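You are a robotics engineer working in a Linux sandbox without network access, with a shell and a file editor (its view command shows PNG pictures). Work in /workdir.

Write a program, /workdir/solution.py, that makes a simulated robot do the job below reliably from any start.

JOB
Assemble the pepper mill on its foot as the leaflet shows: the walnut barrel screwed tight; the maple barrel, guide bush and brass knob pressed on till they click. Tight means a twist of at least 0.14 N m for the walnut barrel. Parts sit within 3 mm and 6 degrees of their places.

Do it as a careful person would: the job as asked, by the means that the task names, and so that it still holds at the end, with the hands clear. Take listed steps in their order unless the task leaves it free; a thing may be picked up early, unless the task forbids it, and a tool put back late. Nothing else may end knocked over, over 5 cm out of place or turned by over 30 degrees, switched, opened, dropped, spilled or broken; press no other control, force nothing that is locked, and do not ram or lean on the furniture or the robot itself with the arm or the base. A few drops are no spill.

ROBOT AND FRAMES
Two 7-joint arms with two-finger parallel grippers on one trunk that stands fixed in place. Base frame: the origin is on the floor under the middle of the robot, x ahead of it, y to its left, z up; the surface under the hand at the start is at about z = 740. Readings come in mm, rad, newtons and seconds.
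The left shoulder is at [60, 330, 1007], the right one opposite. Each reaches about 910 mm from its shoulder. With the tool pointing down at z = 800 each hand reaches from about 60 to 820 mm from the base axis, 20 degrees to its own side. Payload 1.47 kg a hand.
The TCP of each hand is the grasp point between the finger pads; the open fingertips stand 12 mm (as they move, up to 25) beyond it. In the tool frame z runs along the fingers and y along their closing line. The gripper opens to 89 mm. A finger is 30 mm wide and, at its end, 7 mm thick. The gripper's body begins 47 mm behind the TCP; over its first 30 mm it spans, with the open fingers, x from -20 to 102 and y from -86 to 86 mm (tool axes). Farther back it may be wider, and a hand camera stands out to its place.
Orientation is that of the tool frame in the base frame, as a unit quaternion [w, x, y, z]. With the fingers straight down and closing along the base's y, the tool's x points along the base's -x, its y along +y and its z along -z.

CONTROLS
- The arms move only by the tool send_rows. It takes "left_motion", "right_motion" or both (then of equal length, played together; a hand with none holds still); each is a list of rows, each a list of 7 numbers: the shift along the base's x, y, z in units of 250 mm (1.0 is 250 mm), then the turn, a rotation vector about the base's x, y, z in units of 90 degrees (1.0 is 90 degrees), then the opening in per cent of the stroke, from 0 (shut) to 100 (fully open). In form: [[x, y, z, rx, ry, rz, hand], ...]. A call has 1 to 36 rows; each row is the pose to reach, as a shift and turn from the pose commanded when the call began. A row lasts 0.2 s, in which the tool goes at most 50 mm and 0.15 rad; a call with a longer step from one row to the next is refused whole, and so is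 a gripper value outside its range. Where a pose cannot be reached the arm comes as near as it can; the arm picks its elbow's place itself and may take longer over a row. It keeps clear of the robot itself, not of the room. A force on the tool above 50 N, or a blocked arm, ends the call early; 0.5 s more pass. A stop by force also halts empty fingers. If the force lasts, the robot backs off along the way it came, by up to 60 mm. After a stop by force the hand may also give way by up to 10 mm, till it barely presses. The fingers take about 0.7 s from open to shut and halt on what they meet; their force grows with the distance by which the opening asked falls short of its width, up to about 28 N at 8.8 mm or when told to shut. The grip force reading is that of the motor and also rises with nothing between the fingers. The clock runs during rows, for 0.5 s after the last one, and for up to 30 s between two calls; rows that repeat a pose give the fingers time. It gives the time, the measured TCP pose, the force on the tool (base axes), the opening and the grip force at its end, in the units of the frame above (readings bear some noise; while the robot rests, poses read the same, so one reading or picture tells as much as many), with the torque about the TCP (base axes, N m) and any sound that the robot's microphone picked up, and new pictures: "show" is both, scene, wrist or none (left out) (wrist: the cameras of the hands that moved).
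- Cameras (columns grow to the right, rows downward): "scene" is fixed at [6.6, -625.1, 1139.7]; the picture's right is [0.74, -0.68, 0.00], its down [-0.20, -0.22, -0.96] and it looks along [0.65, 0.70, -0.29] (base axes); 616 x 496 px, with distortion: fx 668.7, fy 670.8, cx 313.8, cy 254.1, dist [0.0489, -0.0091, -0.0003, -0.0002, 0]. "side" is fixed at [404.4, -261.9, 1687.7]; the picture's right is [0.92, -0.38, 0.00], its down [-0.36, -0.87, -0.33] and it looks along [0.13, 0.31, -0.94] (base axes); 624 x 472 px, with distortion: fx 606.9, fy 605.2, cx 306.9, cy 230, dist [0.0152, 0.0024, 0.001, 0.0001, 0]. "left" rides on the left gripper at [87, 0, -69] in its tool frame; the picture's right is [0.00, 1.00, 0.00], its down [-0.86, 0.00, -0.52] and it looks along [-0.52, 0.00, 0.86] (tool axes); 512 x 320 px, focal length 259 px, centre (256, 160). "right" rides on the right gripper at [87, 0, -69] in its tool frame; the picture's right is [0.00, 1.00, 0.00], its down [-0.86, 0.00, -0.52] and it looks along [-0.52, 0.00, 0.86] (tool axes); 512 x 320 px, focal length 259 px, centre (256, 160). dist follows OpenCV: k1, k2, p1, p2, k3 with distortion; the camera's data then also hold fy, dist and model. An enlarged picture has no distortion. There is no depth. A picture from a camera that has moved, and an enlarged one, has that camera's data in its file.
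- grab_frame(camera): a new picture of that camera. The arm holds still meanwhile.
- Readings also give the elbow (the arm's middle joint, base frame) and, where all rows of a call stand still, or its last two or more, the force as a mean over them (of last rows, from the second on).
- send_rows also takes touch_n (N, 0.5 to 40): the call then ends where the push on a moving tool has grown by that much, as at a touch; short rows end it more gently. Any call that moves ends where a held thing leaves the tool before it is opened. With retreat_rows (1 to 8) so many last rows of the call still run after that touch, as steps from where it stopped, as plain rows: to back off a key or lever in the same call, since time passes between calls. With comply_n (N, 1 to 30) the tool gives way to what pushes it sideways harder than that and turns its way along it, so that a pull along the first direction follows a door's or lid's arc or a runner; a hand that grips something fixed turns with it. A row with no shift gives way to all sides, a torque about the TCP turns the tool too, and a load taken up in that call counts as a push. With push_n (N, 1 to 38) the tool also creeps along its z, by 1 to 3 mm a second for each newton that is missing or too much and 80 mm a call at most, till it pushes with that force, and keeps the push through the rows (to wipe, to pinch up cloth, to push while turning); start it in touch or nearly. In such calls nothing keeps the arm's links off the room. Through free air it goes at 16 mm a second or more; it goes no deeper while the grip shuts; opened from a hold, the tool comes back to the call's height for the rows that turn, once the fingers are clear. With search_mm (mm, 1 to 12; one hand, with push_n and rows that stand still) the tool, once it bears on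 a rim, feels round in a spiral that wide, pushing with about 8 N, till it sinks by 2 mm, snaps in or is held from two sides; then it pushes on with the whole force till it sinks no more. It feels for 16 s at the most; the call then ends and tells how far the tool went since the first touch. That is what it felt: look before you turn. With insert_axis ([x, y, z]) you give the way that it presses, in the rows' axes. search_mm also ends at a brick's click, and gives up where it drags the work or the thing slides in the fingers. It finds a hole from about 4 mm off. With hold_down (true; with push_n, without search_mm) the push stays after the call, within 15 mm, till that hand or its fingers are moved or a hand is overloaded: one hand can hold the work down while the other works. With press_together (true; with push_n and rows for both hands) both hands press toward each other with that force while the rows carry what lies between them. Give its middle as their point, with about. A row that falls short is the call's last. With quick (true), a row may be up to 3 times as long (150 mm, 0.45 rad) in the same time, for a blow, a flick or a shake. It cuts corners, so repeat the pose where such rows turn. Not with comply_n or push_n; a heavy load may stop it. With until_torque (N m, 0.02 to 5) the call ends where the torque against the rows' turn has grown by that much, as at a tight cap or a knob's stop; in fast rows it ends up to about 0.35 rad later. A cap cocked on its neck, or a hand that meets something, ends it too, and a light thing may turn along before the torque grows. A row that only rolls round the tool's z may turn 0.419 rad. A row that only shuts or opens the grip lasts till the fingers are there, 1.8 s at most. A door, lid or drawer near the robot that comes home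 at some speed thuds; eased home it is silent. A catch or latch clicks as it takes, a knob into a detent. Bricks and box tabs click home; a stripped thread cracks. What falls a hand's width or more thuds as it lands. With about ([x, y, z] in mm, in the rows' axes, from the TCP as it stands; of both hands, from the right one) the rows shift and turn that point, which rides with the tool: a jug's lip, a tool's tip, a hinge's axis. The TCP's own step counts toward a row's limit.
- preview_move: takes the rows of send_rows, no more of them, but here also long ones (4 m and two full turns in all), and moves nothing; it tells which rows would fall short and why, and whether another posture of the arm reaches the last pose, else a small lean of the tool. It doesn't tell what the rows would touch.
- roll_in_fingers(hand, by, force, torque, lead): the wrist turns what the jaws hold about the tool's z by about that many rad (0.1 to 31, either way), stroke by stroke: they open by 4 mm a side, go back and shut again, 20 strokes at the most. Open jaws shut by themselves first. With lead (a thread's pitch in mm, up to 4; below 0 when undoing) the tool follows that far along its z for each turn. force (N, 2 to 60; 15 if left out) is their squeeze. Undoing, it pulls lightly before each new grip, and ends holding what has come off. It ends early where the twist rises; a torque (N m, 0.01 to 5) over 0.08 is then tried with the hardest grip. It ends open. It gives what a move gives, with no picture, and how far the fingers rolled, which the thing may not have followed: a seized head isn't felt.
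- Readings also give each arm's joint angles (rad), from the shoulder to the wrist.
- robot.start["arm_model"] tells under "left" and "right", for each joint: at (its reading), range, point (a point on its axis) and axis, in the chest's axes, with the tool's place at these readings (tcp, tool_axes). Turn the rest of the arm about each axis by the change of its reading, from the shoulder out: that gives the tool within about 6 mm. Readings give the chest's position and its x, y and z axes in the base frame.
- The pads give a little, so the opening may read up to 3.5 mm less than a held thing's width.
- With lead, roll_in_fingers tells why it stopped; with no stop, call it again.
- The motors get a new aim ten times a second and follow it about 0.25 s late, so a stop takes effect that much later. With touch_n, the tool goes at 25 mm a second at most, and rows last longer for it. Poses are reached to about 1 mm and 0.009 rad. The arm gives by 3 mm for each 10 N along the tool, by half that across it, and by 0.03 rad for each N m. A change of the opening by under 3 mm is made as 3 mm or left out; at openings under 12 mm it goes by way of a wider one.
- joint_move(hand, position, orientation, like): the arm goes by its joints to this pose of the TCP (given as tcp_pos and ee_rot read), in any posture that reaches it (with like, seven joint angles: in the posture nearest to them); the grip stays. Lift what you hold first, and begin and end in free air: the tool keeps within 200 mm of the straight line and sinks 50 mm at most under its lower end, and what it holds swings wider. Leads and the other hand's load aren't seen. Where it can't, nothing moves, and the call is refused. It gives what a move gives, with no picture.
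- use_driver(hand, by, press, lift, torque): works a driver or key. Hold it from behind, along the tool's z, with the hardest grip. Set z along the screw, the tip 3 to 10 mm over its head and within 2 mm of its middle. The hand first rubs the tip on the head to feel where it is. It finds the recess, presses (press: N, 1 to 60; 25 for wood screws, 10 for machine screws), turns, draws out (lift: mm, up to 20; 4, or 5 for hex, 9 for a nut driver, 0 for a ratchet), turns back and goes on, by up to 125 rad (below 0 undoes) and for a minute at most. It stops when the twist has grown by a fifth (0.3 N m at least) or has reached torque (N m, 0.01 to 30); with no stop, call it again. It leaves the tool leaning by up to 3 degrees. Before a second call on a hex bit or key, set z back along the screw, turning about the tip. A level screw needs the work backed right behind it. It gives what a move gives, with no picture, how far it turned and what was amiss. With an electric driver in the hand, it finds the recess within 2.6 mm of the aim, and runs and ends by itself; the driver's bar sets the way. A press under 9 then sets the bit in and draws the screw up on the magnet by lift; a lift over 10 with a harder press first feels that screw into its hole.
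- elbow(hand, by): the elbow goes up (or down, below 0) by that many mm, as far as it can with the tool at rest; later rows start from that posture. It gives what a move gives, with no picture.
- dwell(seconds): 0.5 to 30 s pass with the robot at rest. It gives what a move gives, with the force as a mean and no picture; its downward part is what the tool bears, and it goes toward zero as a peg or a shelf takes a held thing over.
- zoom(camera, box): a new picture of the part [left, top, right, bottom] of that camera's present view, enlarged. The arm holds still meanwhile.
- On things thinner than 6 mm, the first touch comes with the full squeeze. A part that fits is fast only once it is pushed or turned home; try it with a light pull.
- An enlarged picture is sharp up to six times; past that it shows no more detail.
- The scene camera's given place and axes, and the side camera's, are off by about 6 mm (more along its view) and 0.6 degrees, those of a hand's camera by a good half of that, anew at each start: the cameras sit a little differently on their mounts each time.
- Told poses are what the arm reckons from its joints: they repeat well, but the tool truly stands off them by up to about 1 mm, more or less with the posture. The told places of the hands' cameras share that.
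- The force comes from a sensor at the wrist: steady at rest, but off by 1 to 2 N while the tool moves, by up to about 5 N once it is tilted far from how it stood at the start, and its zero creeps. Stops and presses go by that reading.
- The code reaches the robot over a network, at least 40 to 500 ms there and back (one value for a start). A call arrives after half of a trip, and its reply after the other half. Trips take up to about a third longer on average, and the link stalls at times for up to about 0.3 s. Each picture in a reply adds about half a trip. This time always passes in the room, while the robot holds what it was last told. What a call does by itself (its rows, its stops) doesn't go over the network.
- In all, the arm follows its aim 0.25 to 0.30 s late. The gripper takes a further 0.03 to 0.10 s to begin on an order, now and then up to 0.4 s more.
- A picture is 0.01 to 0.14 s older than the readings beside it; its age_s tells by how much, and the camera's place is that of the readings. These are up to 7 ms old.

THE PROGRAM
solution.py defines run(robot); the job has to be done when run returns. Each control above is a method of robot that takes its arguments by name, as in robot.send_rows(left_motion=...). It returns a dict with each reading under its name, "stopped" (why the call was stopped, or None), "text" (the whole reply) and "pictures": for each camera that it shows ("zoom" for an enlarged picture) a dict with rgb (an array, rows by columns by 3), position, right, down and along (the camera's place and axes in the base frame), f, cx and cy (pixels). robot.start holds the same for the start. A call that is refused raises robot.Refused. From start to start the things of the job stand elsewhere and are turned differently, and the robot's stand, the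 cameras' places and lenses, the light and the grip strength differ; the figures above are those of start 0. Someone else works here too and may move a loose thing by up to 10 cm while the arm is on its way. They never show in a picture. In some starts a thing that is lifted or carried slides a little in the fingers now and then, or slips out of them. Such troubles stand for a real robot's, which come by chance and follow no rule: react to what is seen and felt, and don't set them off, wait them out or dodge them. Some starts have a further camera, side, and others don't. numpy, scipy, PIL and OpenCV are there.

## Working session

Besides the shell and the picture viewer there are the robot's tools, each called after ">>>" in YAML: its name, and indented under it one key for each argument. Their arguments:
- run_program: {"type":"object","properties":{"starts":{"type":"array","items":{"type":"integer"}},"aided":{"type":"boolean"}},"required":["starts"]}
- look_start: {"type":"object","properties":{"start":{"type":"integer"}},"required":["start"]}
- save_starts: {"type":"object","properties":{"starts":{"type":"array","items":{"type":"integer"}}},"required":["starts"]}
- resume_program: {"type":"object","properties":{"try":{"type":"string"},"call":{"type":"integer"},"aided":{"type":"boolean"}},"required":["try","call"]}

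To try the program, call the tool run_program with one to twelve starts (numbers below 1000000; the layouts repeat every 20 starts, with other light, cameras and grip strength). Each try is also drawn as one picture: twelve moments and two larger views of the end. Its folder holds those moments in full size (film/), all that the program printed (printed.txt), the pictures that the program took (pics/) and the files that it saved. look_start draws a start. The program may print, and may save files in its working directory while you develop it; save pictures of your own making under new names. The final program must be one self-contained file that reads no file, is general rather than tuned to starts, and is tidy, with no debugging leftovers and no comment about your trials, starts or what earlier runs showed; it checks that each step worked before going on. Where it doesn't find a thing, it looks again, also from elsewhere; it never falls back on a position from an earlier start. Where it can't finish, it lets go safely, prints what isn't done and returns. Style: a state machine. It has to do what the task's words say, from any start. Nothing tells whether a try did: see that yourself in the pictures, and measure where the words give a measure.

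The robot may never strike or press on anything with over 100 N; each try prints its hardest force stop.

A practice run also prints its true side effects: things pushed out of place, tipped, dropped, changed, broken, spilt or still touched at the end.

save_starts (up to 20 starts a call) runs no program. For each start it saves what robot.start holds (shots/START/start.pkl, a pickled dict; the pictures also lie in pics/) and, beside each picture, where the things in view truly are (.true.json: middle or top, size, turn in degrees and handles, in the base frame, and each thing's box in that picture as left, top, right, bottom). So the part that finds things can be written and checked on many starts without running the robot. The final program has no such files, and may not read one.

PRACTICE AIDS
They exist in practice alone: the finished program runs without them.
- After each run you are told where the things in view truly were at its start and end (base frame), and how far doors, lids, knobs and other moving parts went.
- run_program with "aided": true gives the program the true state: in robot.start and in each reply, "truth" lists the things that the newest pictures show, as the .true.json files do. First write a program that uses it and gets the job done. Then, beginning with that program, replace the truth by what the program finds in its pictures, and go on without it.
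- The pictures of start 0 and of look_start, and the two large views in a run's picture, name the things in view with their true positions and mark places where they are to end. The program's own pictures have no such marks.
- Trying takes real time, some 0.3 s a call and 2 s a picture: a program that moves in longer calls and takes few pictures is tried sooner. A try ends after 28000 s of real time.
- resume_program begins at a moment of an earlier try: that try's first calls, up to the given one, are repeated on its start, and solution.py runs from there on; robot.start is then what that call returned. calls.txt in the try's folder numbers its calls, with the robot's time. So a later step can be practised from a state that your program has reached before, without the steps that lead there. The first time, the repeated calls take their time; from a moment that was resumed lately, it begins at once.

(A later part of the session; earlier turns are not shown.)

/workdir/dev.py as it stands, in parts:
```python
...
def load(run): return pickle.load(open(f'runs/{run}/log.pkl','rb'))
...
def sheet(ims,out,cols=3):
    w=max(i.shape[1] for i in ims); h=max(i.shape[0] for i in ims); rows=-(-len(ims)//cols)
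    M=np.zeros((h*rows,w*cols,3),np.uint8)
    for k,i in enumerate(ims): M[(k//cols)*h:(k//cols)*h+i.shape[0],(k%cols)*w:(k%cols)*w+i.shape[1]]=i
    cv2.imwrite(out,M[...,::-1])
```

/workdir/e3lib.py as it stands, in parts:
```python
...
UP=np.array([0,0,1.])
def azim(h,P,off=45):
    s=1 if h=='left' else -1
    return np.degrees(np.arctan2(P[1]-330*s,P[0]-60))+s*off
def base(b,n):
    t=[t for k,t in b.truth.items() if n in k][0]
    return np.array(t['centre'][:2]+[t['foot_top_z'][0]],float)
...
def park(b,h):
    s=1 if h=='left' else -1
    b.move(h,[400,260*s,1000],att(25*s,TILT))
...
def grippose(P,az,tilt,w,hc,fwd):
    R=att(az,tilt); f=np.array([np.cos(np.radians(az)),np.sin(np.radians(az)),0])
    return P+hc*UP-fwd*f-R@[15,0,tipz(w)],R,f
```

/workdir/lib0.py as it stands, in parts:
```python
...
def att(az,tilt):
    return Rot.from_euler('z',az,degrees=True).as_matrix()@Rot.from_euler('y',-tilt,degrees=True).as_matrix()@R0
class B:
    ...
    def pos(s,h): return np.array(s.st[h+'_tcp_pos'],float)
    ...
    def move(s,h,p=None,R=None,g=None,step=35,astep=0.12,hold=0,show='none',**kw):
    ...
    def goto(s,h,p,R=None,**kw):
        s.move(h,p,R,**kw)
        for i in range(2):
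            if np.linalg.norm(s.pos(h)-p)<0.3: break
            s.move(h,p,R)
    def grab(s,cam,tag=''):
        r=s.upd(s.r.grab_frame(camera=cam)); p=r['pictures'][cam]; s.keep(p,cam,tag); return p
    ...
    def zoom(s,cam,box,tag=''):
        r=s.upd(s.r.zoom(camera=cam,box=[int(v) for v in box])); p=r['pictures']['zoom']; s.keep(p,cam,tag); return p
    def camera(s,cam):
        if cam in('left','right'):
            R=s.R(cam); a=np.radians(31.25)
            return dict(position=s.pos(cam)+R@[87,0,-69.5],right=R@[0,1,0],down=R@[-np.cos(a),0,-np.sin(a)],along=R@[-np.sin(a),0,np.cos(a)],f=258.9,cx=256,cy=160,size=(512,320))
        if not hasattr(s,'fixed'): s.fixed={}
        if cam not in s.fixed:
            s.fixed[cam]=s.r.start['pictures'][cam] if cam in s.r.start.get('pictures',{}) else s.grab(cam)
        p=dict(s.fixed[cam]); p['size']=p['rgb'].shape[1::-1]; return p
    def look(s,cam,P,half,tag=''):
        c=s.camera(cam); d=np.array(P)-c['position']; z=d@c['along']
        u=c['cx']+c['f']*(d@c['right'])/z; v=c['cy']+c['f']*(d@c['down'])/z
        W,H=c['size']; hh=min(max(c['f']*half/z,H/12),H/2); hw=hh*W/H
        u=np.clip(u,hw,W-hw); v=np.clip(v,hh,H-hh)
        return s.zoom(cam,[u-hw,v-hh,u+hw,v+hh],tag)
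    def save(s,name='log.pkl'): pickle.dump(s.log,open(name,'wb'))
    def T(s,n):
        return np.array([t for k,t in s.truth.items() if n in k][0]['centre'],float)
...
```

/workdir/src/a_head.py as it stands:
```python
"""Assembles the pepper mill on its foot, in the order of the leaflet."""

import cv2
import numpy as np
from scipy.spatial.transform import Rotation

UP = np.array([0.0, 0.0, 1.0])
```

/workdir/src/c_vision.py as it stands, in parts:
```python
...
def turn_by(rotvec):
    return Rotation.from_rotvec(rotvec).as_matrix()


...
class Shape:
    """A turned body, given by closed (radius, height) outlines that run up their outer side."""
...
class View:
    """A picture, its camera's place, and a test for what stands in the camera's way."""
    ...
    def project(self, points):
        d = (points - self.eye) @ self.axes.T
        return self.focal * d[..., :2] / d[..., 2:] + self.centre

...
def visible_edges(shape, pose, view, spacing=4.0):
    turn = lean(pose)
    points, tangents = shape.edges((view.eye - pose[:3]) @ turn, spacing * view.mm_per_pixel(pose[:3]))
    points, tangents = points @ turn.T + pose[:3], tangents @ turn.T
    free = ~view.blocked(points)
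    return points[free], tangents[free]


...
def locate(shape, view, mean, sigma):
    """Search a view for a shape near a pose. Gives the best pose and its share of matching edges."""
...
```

```bash
cd /workdir && cat > prof0.py <<'E'
PROF=dict(
 foot=[(3.5,0),(26,0),(27,1),(28.3,8),(28.5,16.5),(27.3,18),(28.5,19.5),(28.3,24),(22.5,24),(21.5,23),(21.5,14),(16.5,14),(16.5,8),(3.5,8)],
 shaft=[(0,-7),(3,-7),(3,0),(11,0),(11,4),(5.5,14),(3,14),(3,158),(1.7,160),(0,160)],
 coil=[(4.6,0),(6,0),(6,14),(4.6,14)],
 burr=[(12,0),(15.4,0),(16,.6),(16,22),(15.4,22.6),(12.5,22.6),(11.5,21.6)],
 seat=[(3.3,0),(13.7,0),(13.7,8),(12.3,8),(12.3,2),(6,2),(6,8),(3.3,8)],
 walnut=[(17,0),(21.5,0),(21.5,9),(27.3,9),(27.5,14),(27,20),(25,30),(22.5,40),(21.5,47),(21.5,52),(16.6,52),(16.6,68),(15.6,69),(12.3,69),(12.3,40),(17,30)],
 band=[(17.8,0),(22.7,0),(23.5,.8),(23.5,7.2),(22.7,8),(17.8,8),(17,7.2),(17,.8)],
 maple=[(17,0),(22.5,0),(22.7,6),(23.7,14),(25.3,24),(26.3,32),(26.4,37),(25.8,42),(12.7,42),(12,41.3),(12,14),(17,14)],
 bush=[(3.3,0),(11,0),(12,1),(12,6),(16,6),(16,15),(15,16),(3.3,16)],
 head=[(3.5,0),(19,0),(23.5,3),(26.3,8),(27.3,14),(26.7,20),(24,26),(19.5,30.5),(12,33.3),(3.5,34)],
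 collar=[(3.3,0),(12.7,0),(12.7,7.2),(11.9,8),(4.4,8),(3.3,7)],
 knob=[(3,0),(10,0),(10,12),(8.7,15.5),(5.5,18),(0,19),(0,10),(3,10)],
)
E
cat > dv.py <<'E'
import sys,pickle,numpy as np,cv2
from dev import load,sheet,pose as tpose
exec(open('src/a_head.py').read()); exec(open('src/c_vision.py').read())
np.set_printoptions(precision=2, suppress=True, linewidth=200)
def mkview(p,d=np.zeros(6),blocked=None):
    A=np.array([p['right'],p['down'],p['along']]); u,_,vt=np.linalg.svd(A); A=u@vt
    v=View(np.log(p['rgb'].astype(np.float32)+40),p['position']+d[:3]@A,turn_by(d[3:]).T@A,p['f'],(p['cx']-.5,p['cy']-.5),blocked); v.rgb=p['rgb']; return v
def tbase(p,n):
    t=[t for k,t in p['truth'].items() if n in k and not(n=='coil' and 'seat' in k)][0]
    return np.array(t['centre'][:2]+[t['foot_top_z'][0]],float)
def draw(v,pts,s=1,col=(0,255,0),im=None,gam=.7):
    if im is None: im=cv2.resize((255*(v.rgb/255.)**gam).astype(np.uint8),None,fx=s,fy=s,interpolation=cv2.INTER_CUBIC)
    for u,w in (v.project(pts)+.5)*s-.5:
        if 0<=u<im.shape[1] and 0<=w<im.shape[0]: cv2.circle(im,(int(u*16),int(w*16)),int(16*.8),col,-1,cv2.LINE_AA,4)
    return im
E
cat > t1.py <<'E'
from dv import *
from prof0 import PROF
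import time
L=[p for p in load('011_start1') if p['tag'] in PROF]
ims=[]
for p in L:
    n=p['tag']; v=mkview(p); P=tbase(p,n); P[2]=754; S=Shape(PROF[n]); t=time.time()
    q,sh=locate(S,v,np.r_[P,0,0],[4,4,4,.01,.01])
    print(n,p['cam'],(q[:3]-P),v.axes@(q[:3]-P),np.degrees(q[3:]),round(sh,2),round(v.faint,3),round(time.time()-t,2))
    ims.append(draw(v,visible_edges(S,q,v,6)[0]))
sheet(ims[:12],'tmp/a.png',3); sheet(ims[12:],'tmp/b.png',3)
E
python3 t1.py
```

```text
coil left [ 5.78  4.06 -4.66] [ 2.66 -1.57  7.88] [-0.13  1.09] 0.57 0.015 0.06
coil left [ 4.68  3.58 -2.72] [ 2.5  -0.29  5.99] [-0.25  0.68] 0.48 0.017 0.06
burr left [ 1.86  3.64 -1.62] [ 2.58 -0.21  3.56] [0.24 0.29] 0.71 0.014 0.07
burr left [ 2.05  3.72 -1.12] [2.58 0.34 3.54] [0.12 0.3 ] 0.72 0.017 0.07
seat left [ 0.32  3.09 -0.61] [ 2.82 -0.02  1.45] [0.2  0.08] 0.84 0.017 0.07
seat left [ 0.81  2.79 -1.15] [ 2.37 -0.37  2.  ] [0.14 0.23] 0.86 0.018 0.08
knob left [ 0.86  3.66 -0.82] [2.83 0.26 2.59] [ 0.92 -0.02] 0.6 0.015 0.06
knob left [ 1.99  3.97 -1.43] [2.57 0.13 3.89] [ 0.73 -1.29] 0.64 0.018 0.06
shaft left [ 3.17  3.81 -2.91] [ 2.36 -0.87  5.17] [0.   0.29] 0.68 0.015 0.08
shaft left [ 3.16  3.77 -2.46] [ 2.34 -0.47  4.96] [-0.03  0.16] 0.65 0.017 0.08
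maple left [ 1.55  4.29 -2.27] [ 2.91 -0.66  4.14] [-0.01  0.53] 0.63 0.016 0.09
maple left [ 2.    4.44 -1.76] [2.78 0.05 4.37] [0.09 0.4 ] 0.68 0.019 0.09
band right [-1.6  -6.09  1.48] [-6.31  1.24 -0.76] [-0.3  -0.43] 0.73 0.01 0.09
band right [-1.95 -5.07  1.12] [-5.37  0.73 -1.16] [-0.32 -0.21] 0.7 0.014 0.09
bush right [-3.05 -5.48  1.42] [-6.24  1.06 -1.1 ] [-0.25  0.04] 0.77 0.009 0.07
bush right [-2.9  -4.93  1.56] [-5.69  1.14 -1.22] [-0.29 -0.08] 0.71 0.012 0.07
collar right [-5.57 -4.7   3.96] [-6.22  2.09 -5.07] [-0.29 -0.18] 0.8 0.008 0.06
collar right [-4.79 -4.43  2.15] [-5.72  0.7  -3.75] [-0.36 -0.28] 0.83 0.009 0.06
head right [-5.09 -4.65  3.5 ] [-6.51  2.32 -3.46] [-1.08 -1.58] 0.43 0.012 0.05
head right [-6.24 -3.11  2.22] [-5.75  0.39 -4.51] [0.12 0.04] 0.39 0.015 0.07
walnut right [-3.05 -5.86  2.02] [-6.58  1.63 -1.36] [-0.4  -0.75] 0.64 0.012 0.06
walnut right [-2.96 -5.3   1.42] [-6.02  0.99 -1.28] [-0.41 -0.6 ] 0.63 0.015 0.06
foot right [ 1.97 -6.84 -1.28] [-6.32  0.16  3.51] [-0.28 -0.46] 0.49 0.013 0.14
foot right [-2.08 -5.39  0.73] [-5.7   0.28 -1.2 ] [0.13 0.7 ] 0.39 0.016 0.14
```

View /workdir/tmp/a.png

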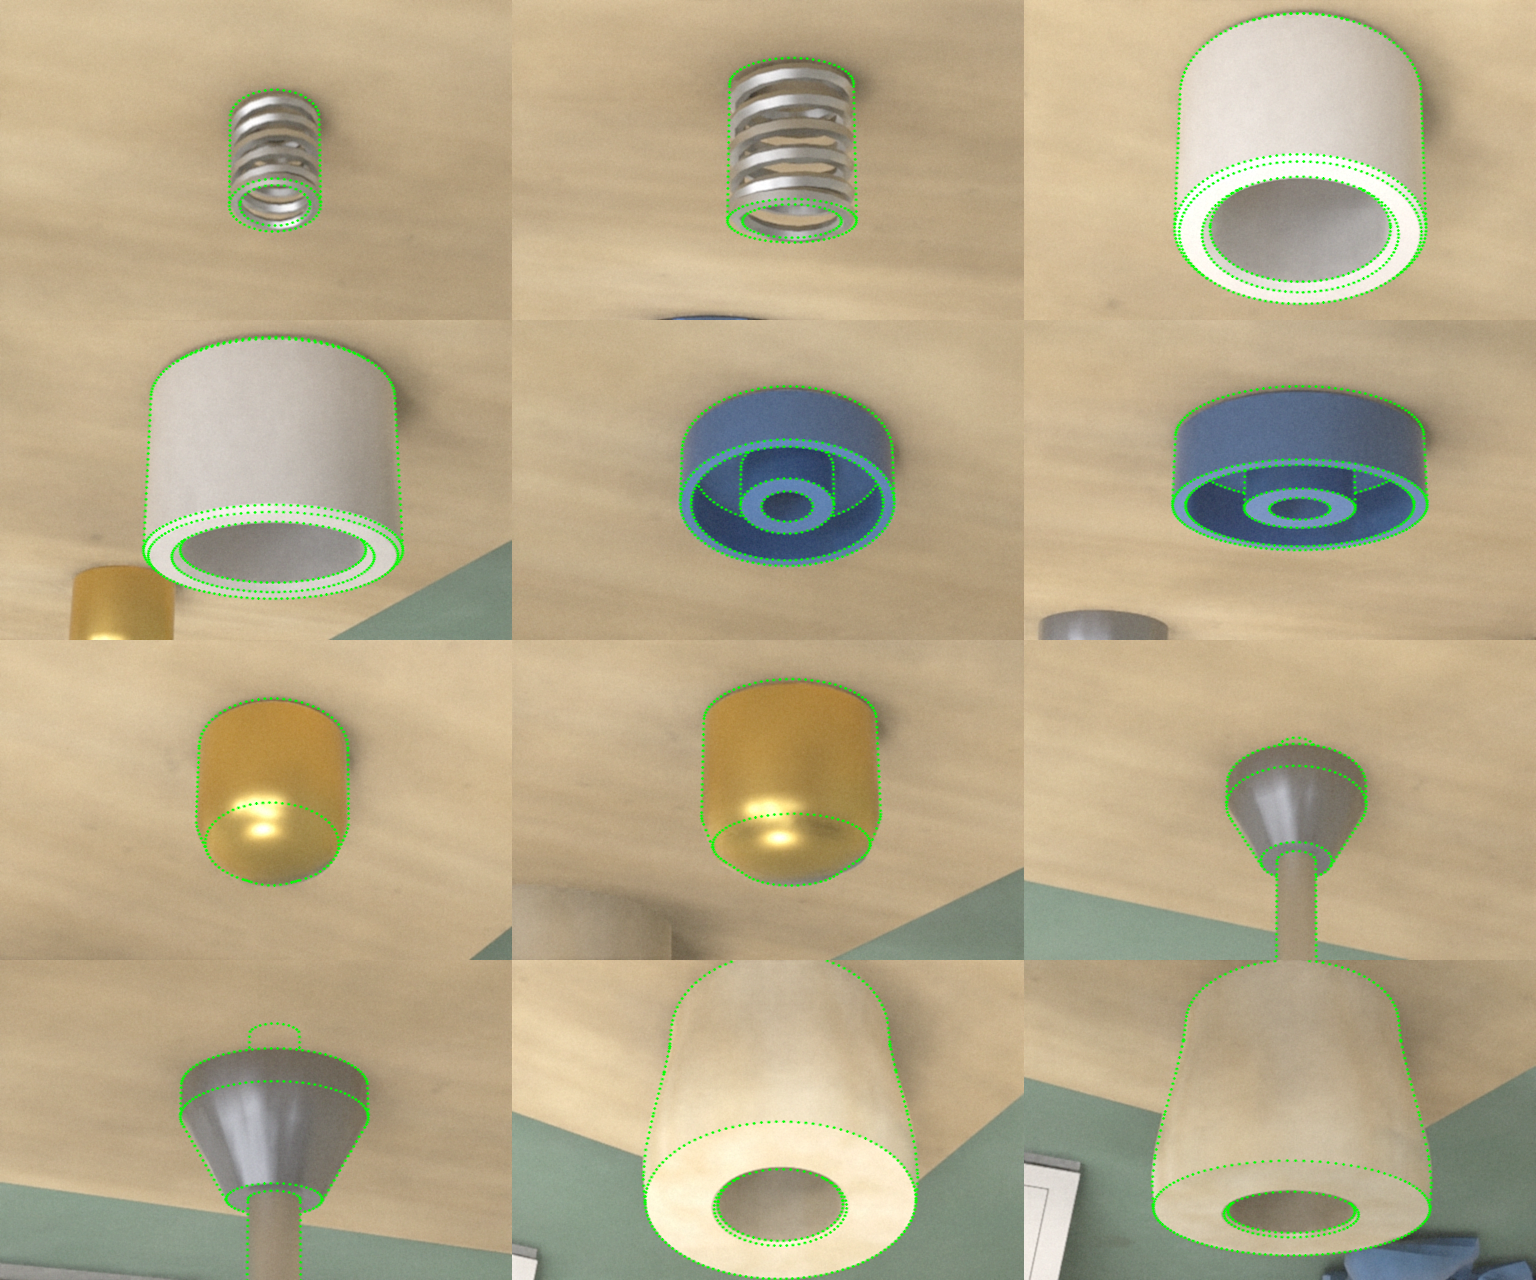

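View /workdir/tmp/b.png

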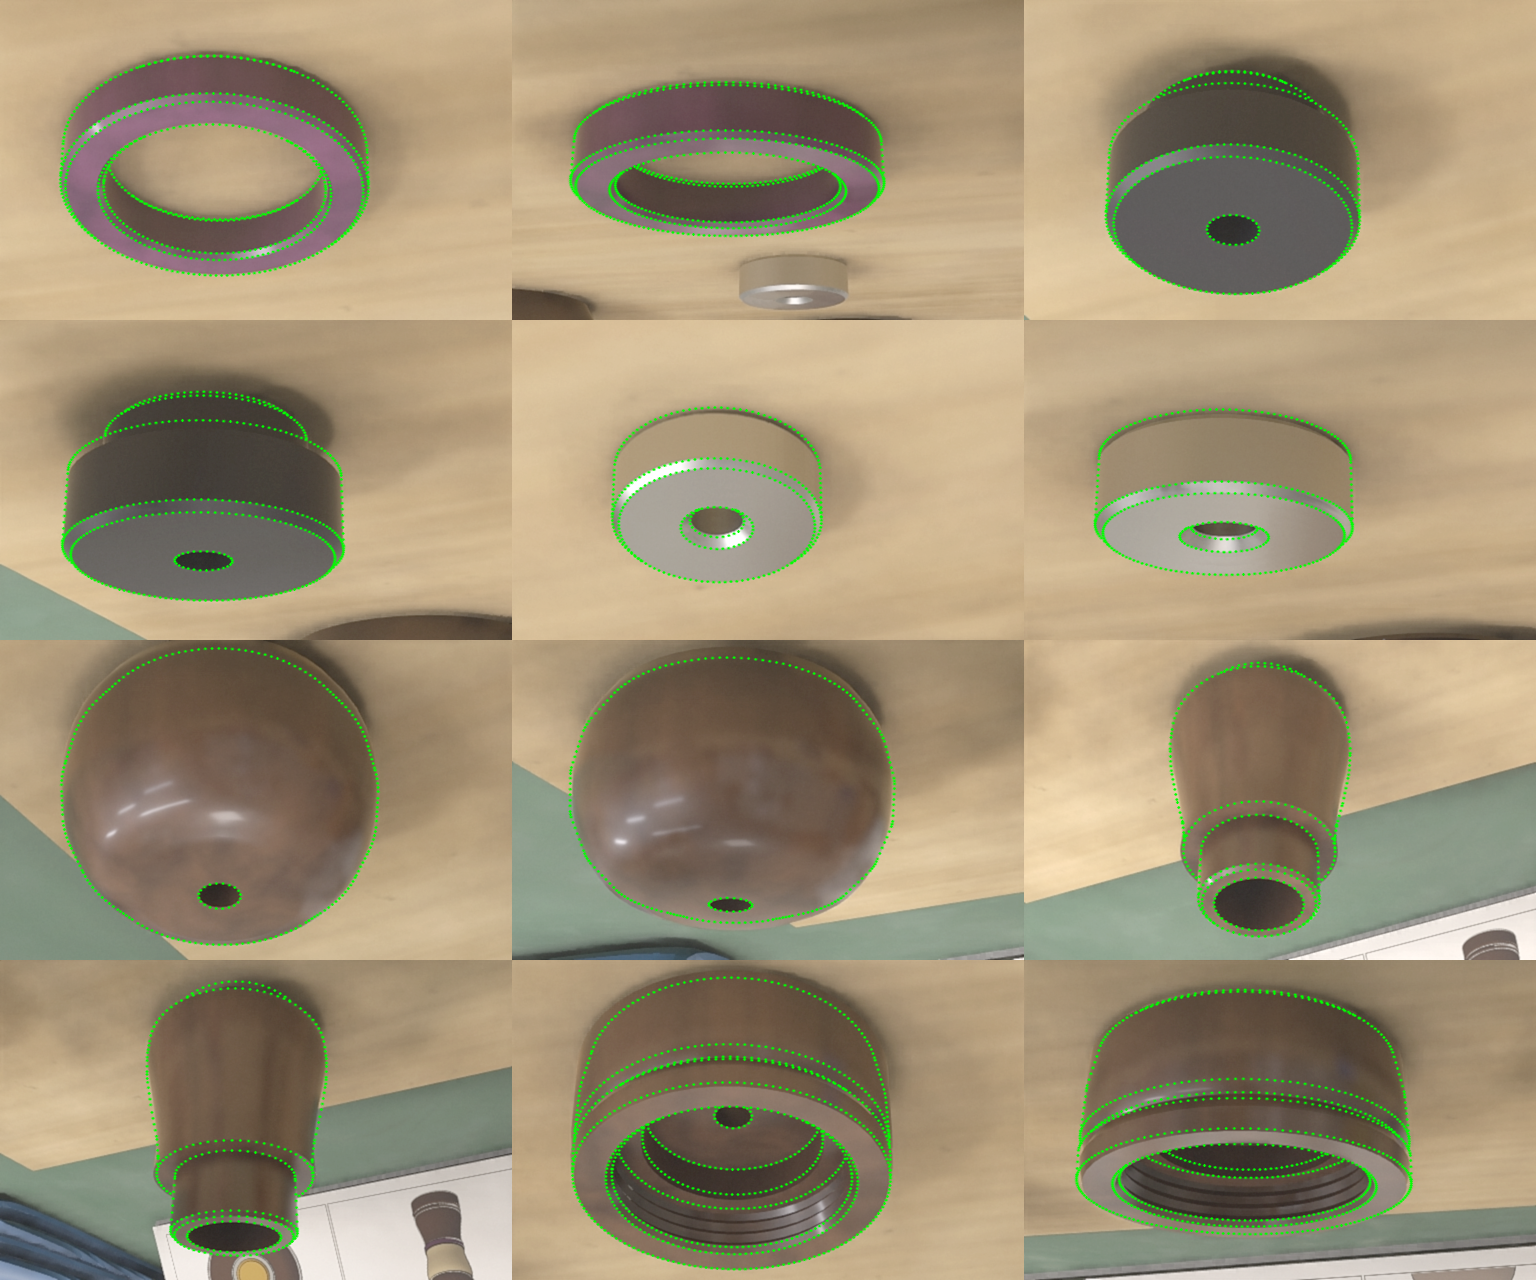

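```bash
cd /workdir && python3 - <<'E'
from dv import *
L=load('011_start1')
def big(p,s=2,g=.6): return cv2.resize((255*(p['rgb']/255.)**g).astype(np.uint8),None,fx=s,fy=s,interpolation=cv2.INTER_CUBIC)
c=cv2.resize(L[26]['rgb'][40:260,190:380],None,fx=2.9,fy=2.9,interpolation=cv2.INTER_CUBIC); c2=cv2.resize(L[25]['rgb'][80:245,205:345],None,fx=3.3,fy=3.3,interpolation=cv2.INTER_CUBIC)
cc=np.zeros((640,1024,3),np.uint8); cc[:c.shape[0],:c.shape[1]]=c; cc[:c2.shape[0],556:556+c2.shape[1]]=c2
sheet([big(L[59])[:,:900],big(L[60])[:,:900],cc,big(L[39],2,1)[:,:900]],'tmp/a.png',2)
for r in('006','007','009','010'):
    print(r,[(i,p['cam'][0],p['tag']) for i,p in enumerate(load(r+'_start1')) if p['tag'] and p['cam']!='scene'])
E
```

```text
006 [(1, 'l', 'shaft pre'), (2, 'l', 'shaft pre'), (3, 'l', 'shaft held'), (5, 'l', 'shaft over'), (11, 'l', 'coil pre'), (12, 'l', 'coil pre'), (13, 'l', 'coil held'), (16, 'l', 'coil over'), (24, 'l', 'burr pre'), (25, 'l', 'burr pre'), (26, 'l', 'burr held'), (29, 'l', 'burr over'), (37, 'l', 'seat pre'), (38, 'l', 'seat pre'), (39, 'l', 'seat held'), (42, 'l', 'seat over')]
007 [(2, 'r', 'walnut pre'), (3, 'r', 'walnut pre'), (4, 'r', 'walnut held'), (7, 'r', 'walnut over')]
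009 [(7, 's', 'two'), (10, 's', 'two')]
010 [(3, 'r', 'band pre'), (4, 'r', 'band pre'), (5, 'r', 'band held'), (8, 'r', 'band over'), (16, 'l', 'maple pre'), (17, 'l', 'maple pre'), (18, 'l', 'maple held'), (21, 'l', 'maple over'), (30, 'r', 'bush pre'), (31, 'r', 'bush pre'), (32, 'r', 'bush held'), (35, 'r', 'bush over'), (44, 'r', 'head pre'), (45, 'r', 'head pre'), (46, 'r', 'head held'), (49, 'r', 'head over'), (57, 'r', 'collar pre'), (58, 'r', 'collar pre'), (59, 'r', 'collar held'), (62, 'r', 'collar over'), (70, 'l', 'knob pre'), (71, 'l', 'knob pre'), (72, 'l', 'knob held'), (75, 'l', 'knob over')]
```

View /workdir/tmp/a.png

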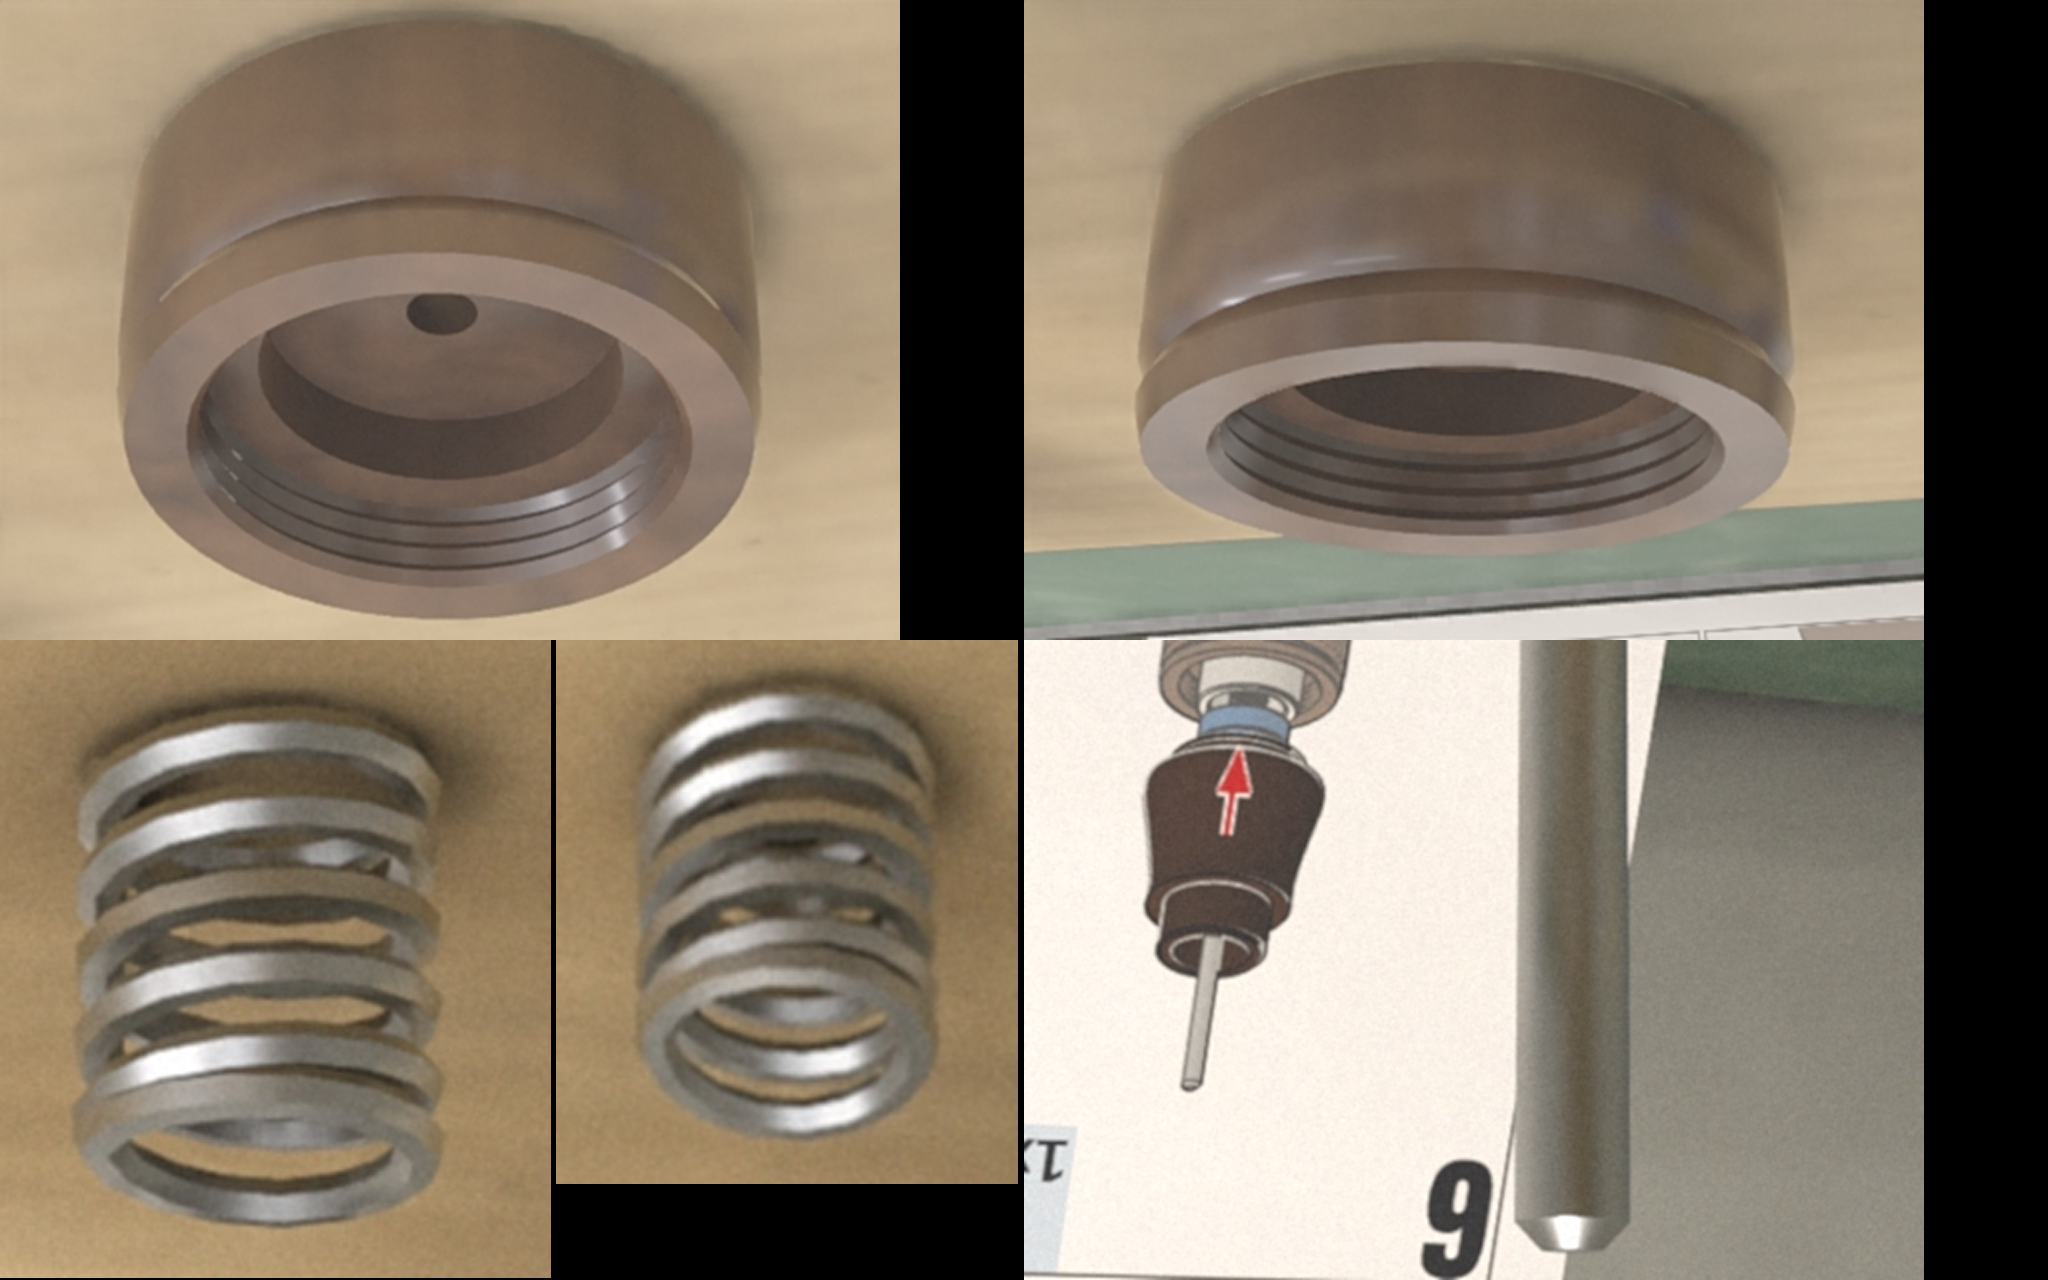

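```bash
cd /workdir && cat > e9.py <<'E'
DIM={'foot':(57,24),'shaft':(22,20),'coil':(12,14),'burr':(32,23),'seat':(28,8),'band':(47,8),'head':(55,34),'collar':(26,8),'walnut':(55,69),'maple':(53,42),'bush':(32,16),'knob':(20,19)}
def run(robot):
    b=B(robot); b.camera('scene')
    try:
        for h,s in(('left',1),('right',-1)):
            b.grab('scene'); C=base(b,'board')
            b.goto(h,[C[0]-90,C[1]+110*s,1030],att(0,0)); b.grab(h,'survey'); b.zoom(h,[96,20,416,220],'surveyz')
            for x in (96,256):
                for y in (20,120): b.zoom(h,[x,y,x+160,y+100],'surveyt')
            b.goto(h,[C[0]-150,C[1]+20*s,860],att(15*s,10))
            for g in (100,60,30,0):
                b.move(h,g=g,hold=3); b.zoom(h,[106,132,406,320],'finger')
                if g<40: b.zoom(h,[176,165,336,265],'fingerz')
            b.move(h,np.r_[b.pos(h)[:2],960],g=100); park(b,h)
        for h,names in(('left',['coil','burr','seat','knob','shaft','maple']),('right',['band','bush','collar','head','walnut','foot'])):
            for n in names:
                b.grab('scene'); P=base(b,n); w,H=DIM[n]; az=azim(h,P)
                T,R,f=grippose(P,az,35,w,H+8,10); l=np.cross(UP,f)
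                if n=='shaft': T,R,f=grippose(P,az,35,w,40,50)
                b.move(h,np.r_[b.pos(h)[:2],960]); b.move(h,np.r_[(T-90*f)[:2],960],R)
                top=np.r_[T[:2],max(T[2],880)]
                for d in (top-90*f+50*l,top-90*f-50*l,T-40*f+70*UP,T):
                    b.goto(h,d,R); b.grab('scene') if d is T else None; b.look(h,P+H/2*UP,max(w*0.45,H*0.6)+9,n)
                if n=='shaft':
                    for d in (0,35,-35):
                        b.goto(h,T+150*UP,R); b.goto(h,T+150*UP+d*l+40*f*0,R); b.look(h,P+152*UP,15,'tip')
                    b.goto(h,T+150*UP,R)
                b.move(h,T-40*f+70*UP)
            b.move(h,np.r_[b.pos(h)[:2],960]); park(b,h)
    finally: b.save()
E
cat lib0.py e3lib.py e9.py > solution.py
```

```text
(no output)
```

>>> run_program:
  starts: [2,5]
  aided: true

```text
start 2: the program ran to its end; ended at 329 s after 319 calls; force stops 0; side effects: none; picture: runs/012_start2/film.png
truly, at the start (base frame, mm): mill foot middle [610.0, 105.0, 766.0], turned -90.0 degrees; grinder shaft middle [660.0, 200.0, 830.0], turned -90.0 degrees; coil spring middle [485.0, 195.0, 761.0], turned -90.0 degrees; ring burr middle [485.0, 285.0, 765.0], turned -90.0 degrees; blue spring seat middle [575.0, 205.0, 758.0], turned -90.0 degrees; purple band middle [485.0, 5.0, 758.0], turned -90.0 degrees; domed mill head middle [590.0, -90.0, 771.0], turned -90.0 degrees; steel collar middle [565.0, 0.0, 758.0], turned -90.0 degrees; walnut barrel middle [655.0, 0.0, 788.0], turned -90.0 degrees; maple barrel middle [655.0, 290.0, 775.0], turned -90.0 degrees; guide bush middle [485.0, -85.0, 762.0], turned -90.0 degrees; brass knob middle [565.0, 290.0, 763.0], turned -90.0 degrees; assembly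 board middle [570.0, 105.0, 747.0], turned -90.0 degrees
truly, at the end (base frame, mm): mill foot middle [610.0, 105.0, 766.0], turned -90.0 degrees; grinder shaft middle [677.0, 214.0, 831.0], turned -85.0 degrees; coil spring middle [485.0, 195.0, 761.0], turned -90.0 degrees; ring burr middle [485.0, 285.0, 765.0], turned -90.0 degrees; blue spring seat middle [575.0, 205.0, 758.0], turned -90.0 degrees; purple band middle [485.0, 5.0, 758.0], turned -90.0 degrees; domed mill head middle [590.0, -90.0, 771.0], turned -90.0 degrees; steel collar middle [565.0, 0.0, 758.0], turned -90.0 degrees; walnut barrel middle [655.0, 0.0, 788.0], turned -90.0 degrees; maple barrel middle [655.0, 290.0, 775.0], turned -90.0 degrees; guide bush middle [485.0, -85.0, 762.0], turned -90.0 degrees; brass knob middle [565.0, 290.0, 763.0], turned -90.0 degrees; assembly board middle [570.0, 105.0, 747.0], turned -90.0 degrees; yellow cloth middle [595.0, 560.0, 762.0], its own corners [[538.0, 620.0, 741.0], [489.0, 519.0, 744.0], [674.0, 559.0, 741.0], [638.0, 672.0, 741.0]], 24% lying open

start 5: the program ran to its end; ended at 358 s after 319 calls; force stops 0; side effects: none; picture: runs/012_start5/film.png
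truly, at the start (base frame, mm): mill foot middle [660.0, 55.0, 766.0], turned -90.0 degrees; grinder shaft middle [710.0, 150.0, 830.0], turned -90.0 degrees; coil spring middle [535.0, 145.0, 761.0], turned -90.0 degrees; ring burr middle [535.0, 235.0, 765.0], turned -90.0 degrees; blue spring seat middle [625.0, 155.0, 758.0], turned -90.0 degrees; purple band middle [535.0, -45.0, 758.0], turned -90.0 degrees; domed mill head middle [640.0, -140.0, 771.0], turned -90.0 degrees; steel collar middle [615.0, -50.0, 758.0], turned -90.0 degrees; walnut barrel middle [705.0, -50.0, 788.0], turned -90.0 degrees; maple barrel middle [705.0, 240.0, 775.0], turned -90.0 degrees; guide bush middle [535.0, -135.0, 762.0], turned -90.0 degrees; brass knob middle [615.0, 240.0, 763.0], turned -90.0 degrees; assembly board middle [620.0, 55.0, 747.0], turned -90.0 degrees
truly, at the end (base frame, mm): mill foot middle [660.0, 55.0, 766.0], turned -90.0 degrees; grinder shaft middle [710.0, 150.0, 830.0], turned -91.0 degrees; coil spring middle [535.0, 145.0, 761.0], turned -90.0 degrees; ring burr middle [573.0, 183.0, 765.0], turned -92.0 degrees; blue spring seat middle [625.0, 155.0, 758.0], turned -90.0 degrees; purple band middle [535.0, -45.0, 758.0], turned -90.0 degrees; domed mill head middle [640.0, -140.0, 771.0], turned -90.0 degrees; steel collar middle [615.0, -50.0, 758.0], turned -90.0 degrees; walnut barrel middle [705.0, -50.0, 788.0], turned -90.0 degrees; maple barrel middle [705.0, 240.0, 775.0], turned -90.0 degrees; guide bush middle [535.0, -135.0, 762.0], turned -90.0 degrees; brass knob middle [615.0, 240.0, 763.0], turned -90.0 degrees; assembly board middle [620.0, 55.0, 747.0], turned -90.0 degrees; yellow cloth middle [645.0, 510.0, 762.0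], its own corners [[588.0, 570.0, 741.0], [539.0, 469.0, 744.0], [723.0, 510.0, 741.0], [687.0, 622.0, 741.0]], 24% lying open
```

```bash
cd /workdir && python3 - <<'E'
from dv import *
for r in('012_start2','012_start5'):
    L=load(r); last=None
    for i,p in enumerate(L):
        cur={k:(t['centre'],t.get('tilt')) for k,t in p['truth'].items() if 'size' in t}
        if last:
            for k in cur:
                if k in last and cur[k]!=last[k]: print(r,i,p['tag'],p['cam'],k,last[k],cur[k],p['state']['left_tcp_pos'])
        last=cur
L=load('012_start2')
print([(i,p['tag']) for i,p in enumerate(L) if p['tag']])
g=lambda im:(255*(im/255.)**0.8).astype(np.uint8)
sheet([g(p['rgb']) for p in L if p['tag'] in('survey','surveyz','finger','fingerz')][:15],'tmp/a.png',3)
E
```

```text
012_start2 62 maple left grinder shaft ([660.0, 200.0, 830.0], 0) ([665.0, 217.0, 831.0], 13) [617.1, 256.7, 900.9]
012_start2 63  scene grinder shaft ([665.0, 217.0, 831.0], 13) ([677.0, 214.0, 831.0], 16) [647.6, 283.5, 830.3]
012_start2 93  scene folded blue t-shirt ([906.0, -343.0, 769.0], 0) ([912.0, -338.0, 749.0], 0) [400.2, 260.5, 999.5]
012_start5 36  scene ring burr ([535.0, 235.0, 765.0], 0) ([573.0, 183.0, 765.0], 0) [525.8, 228.7, 813.4]
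012_start5 63  scene grinder shaft ([710.0, 150.0, 830.0], 0) ([719.0, 148.0, 831.0], 7) [696.6, 233.6, 831.2]
012_start5 65  scene grinder shaft ([719.0, 148.0, 831.0], 7) ([710.0, 150.0, 830.0], 0) [400.3, 259.9, 1000.0]
012_start5 93  scene folded blue t-shirt ([956.0, -392.0, 769.0], 0) ([962.0, -388.0, 749.0], 0) [400.3, 260.3, 999.6]
[(1, 'survey'), (2, 'surveyz'), (3, 'surveyt'), (4, 'surveyt'), (5, 'surveyt'), (6, 'surveyt'), (7, 'finger'), (8, 'finger'), (9, 'finger'), (10, 'fingerz'), (11, 'finger'), (12, 'fingerz'), (14, 'survey'), (15, 'surveyz'), (16, 'surveyt'), (17, 'surveyt'), (18, 'surveyt'), (19, 'surveyt'), (20, 'finger'), (21, 'finger'), (22, 'finger'), (23, 'fingerz'), (24, 'finger'), (25, 'fingerz'), (27, 'coil'), (28, 'coil'), (29, 'coil'), (31, 'coil'), (33, 'burr'), (34, 'burr'), (35, 'burr'), (37, 'burr'), (39, 'seat'), (40, 'seat'), (41, 'seat'), (43, 'seat'), (45, 'knob'), (46, 'knob'), (47, 'knob'), (49, 'knob'), (51, 'shaft'), (52, 'shaft'), (53, 'shaft'), (55, 'shaft'), (56, 'tip'), (57, 'tip'), (58, 'tip'), (60, 'maple'), (61, 'maple'), (62, 'maple'), (64, 'maple'), (66, 'band'), (67, 'band'), (68, 'band'), (70, 'band'), (72, 'bush'), (73, 'bush'), (74, 'bush'), (76, 'bush'), (78, 'collar'), (79, 'collar'), (80, 'collar'), (82, 'collar'), (84, 'head'), (85, 'head'), (86, 'head'), (88, 'head'), (90, 'walnut'), (91, 'walnut'), (92, 'walnut'), (94, 'walnut'), (96, 'foot'), (97, 'foot'), (98, 'foot'), (100, 'foot')]
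```

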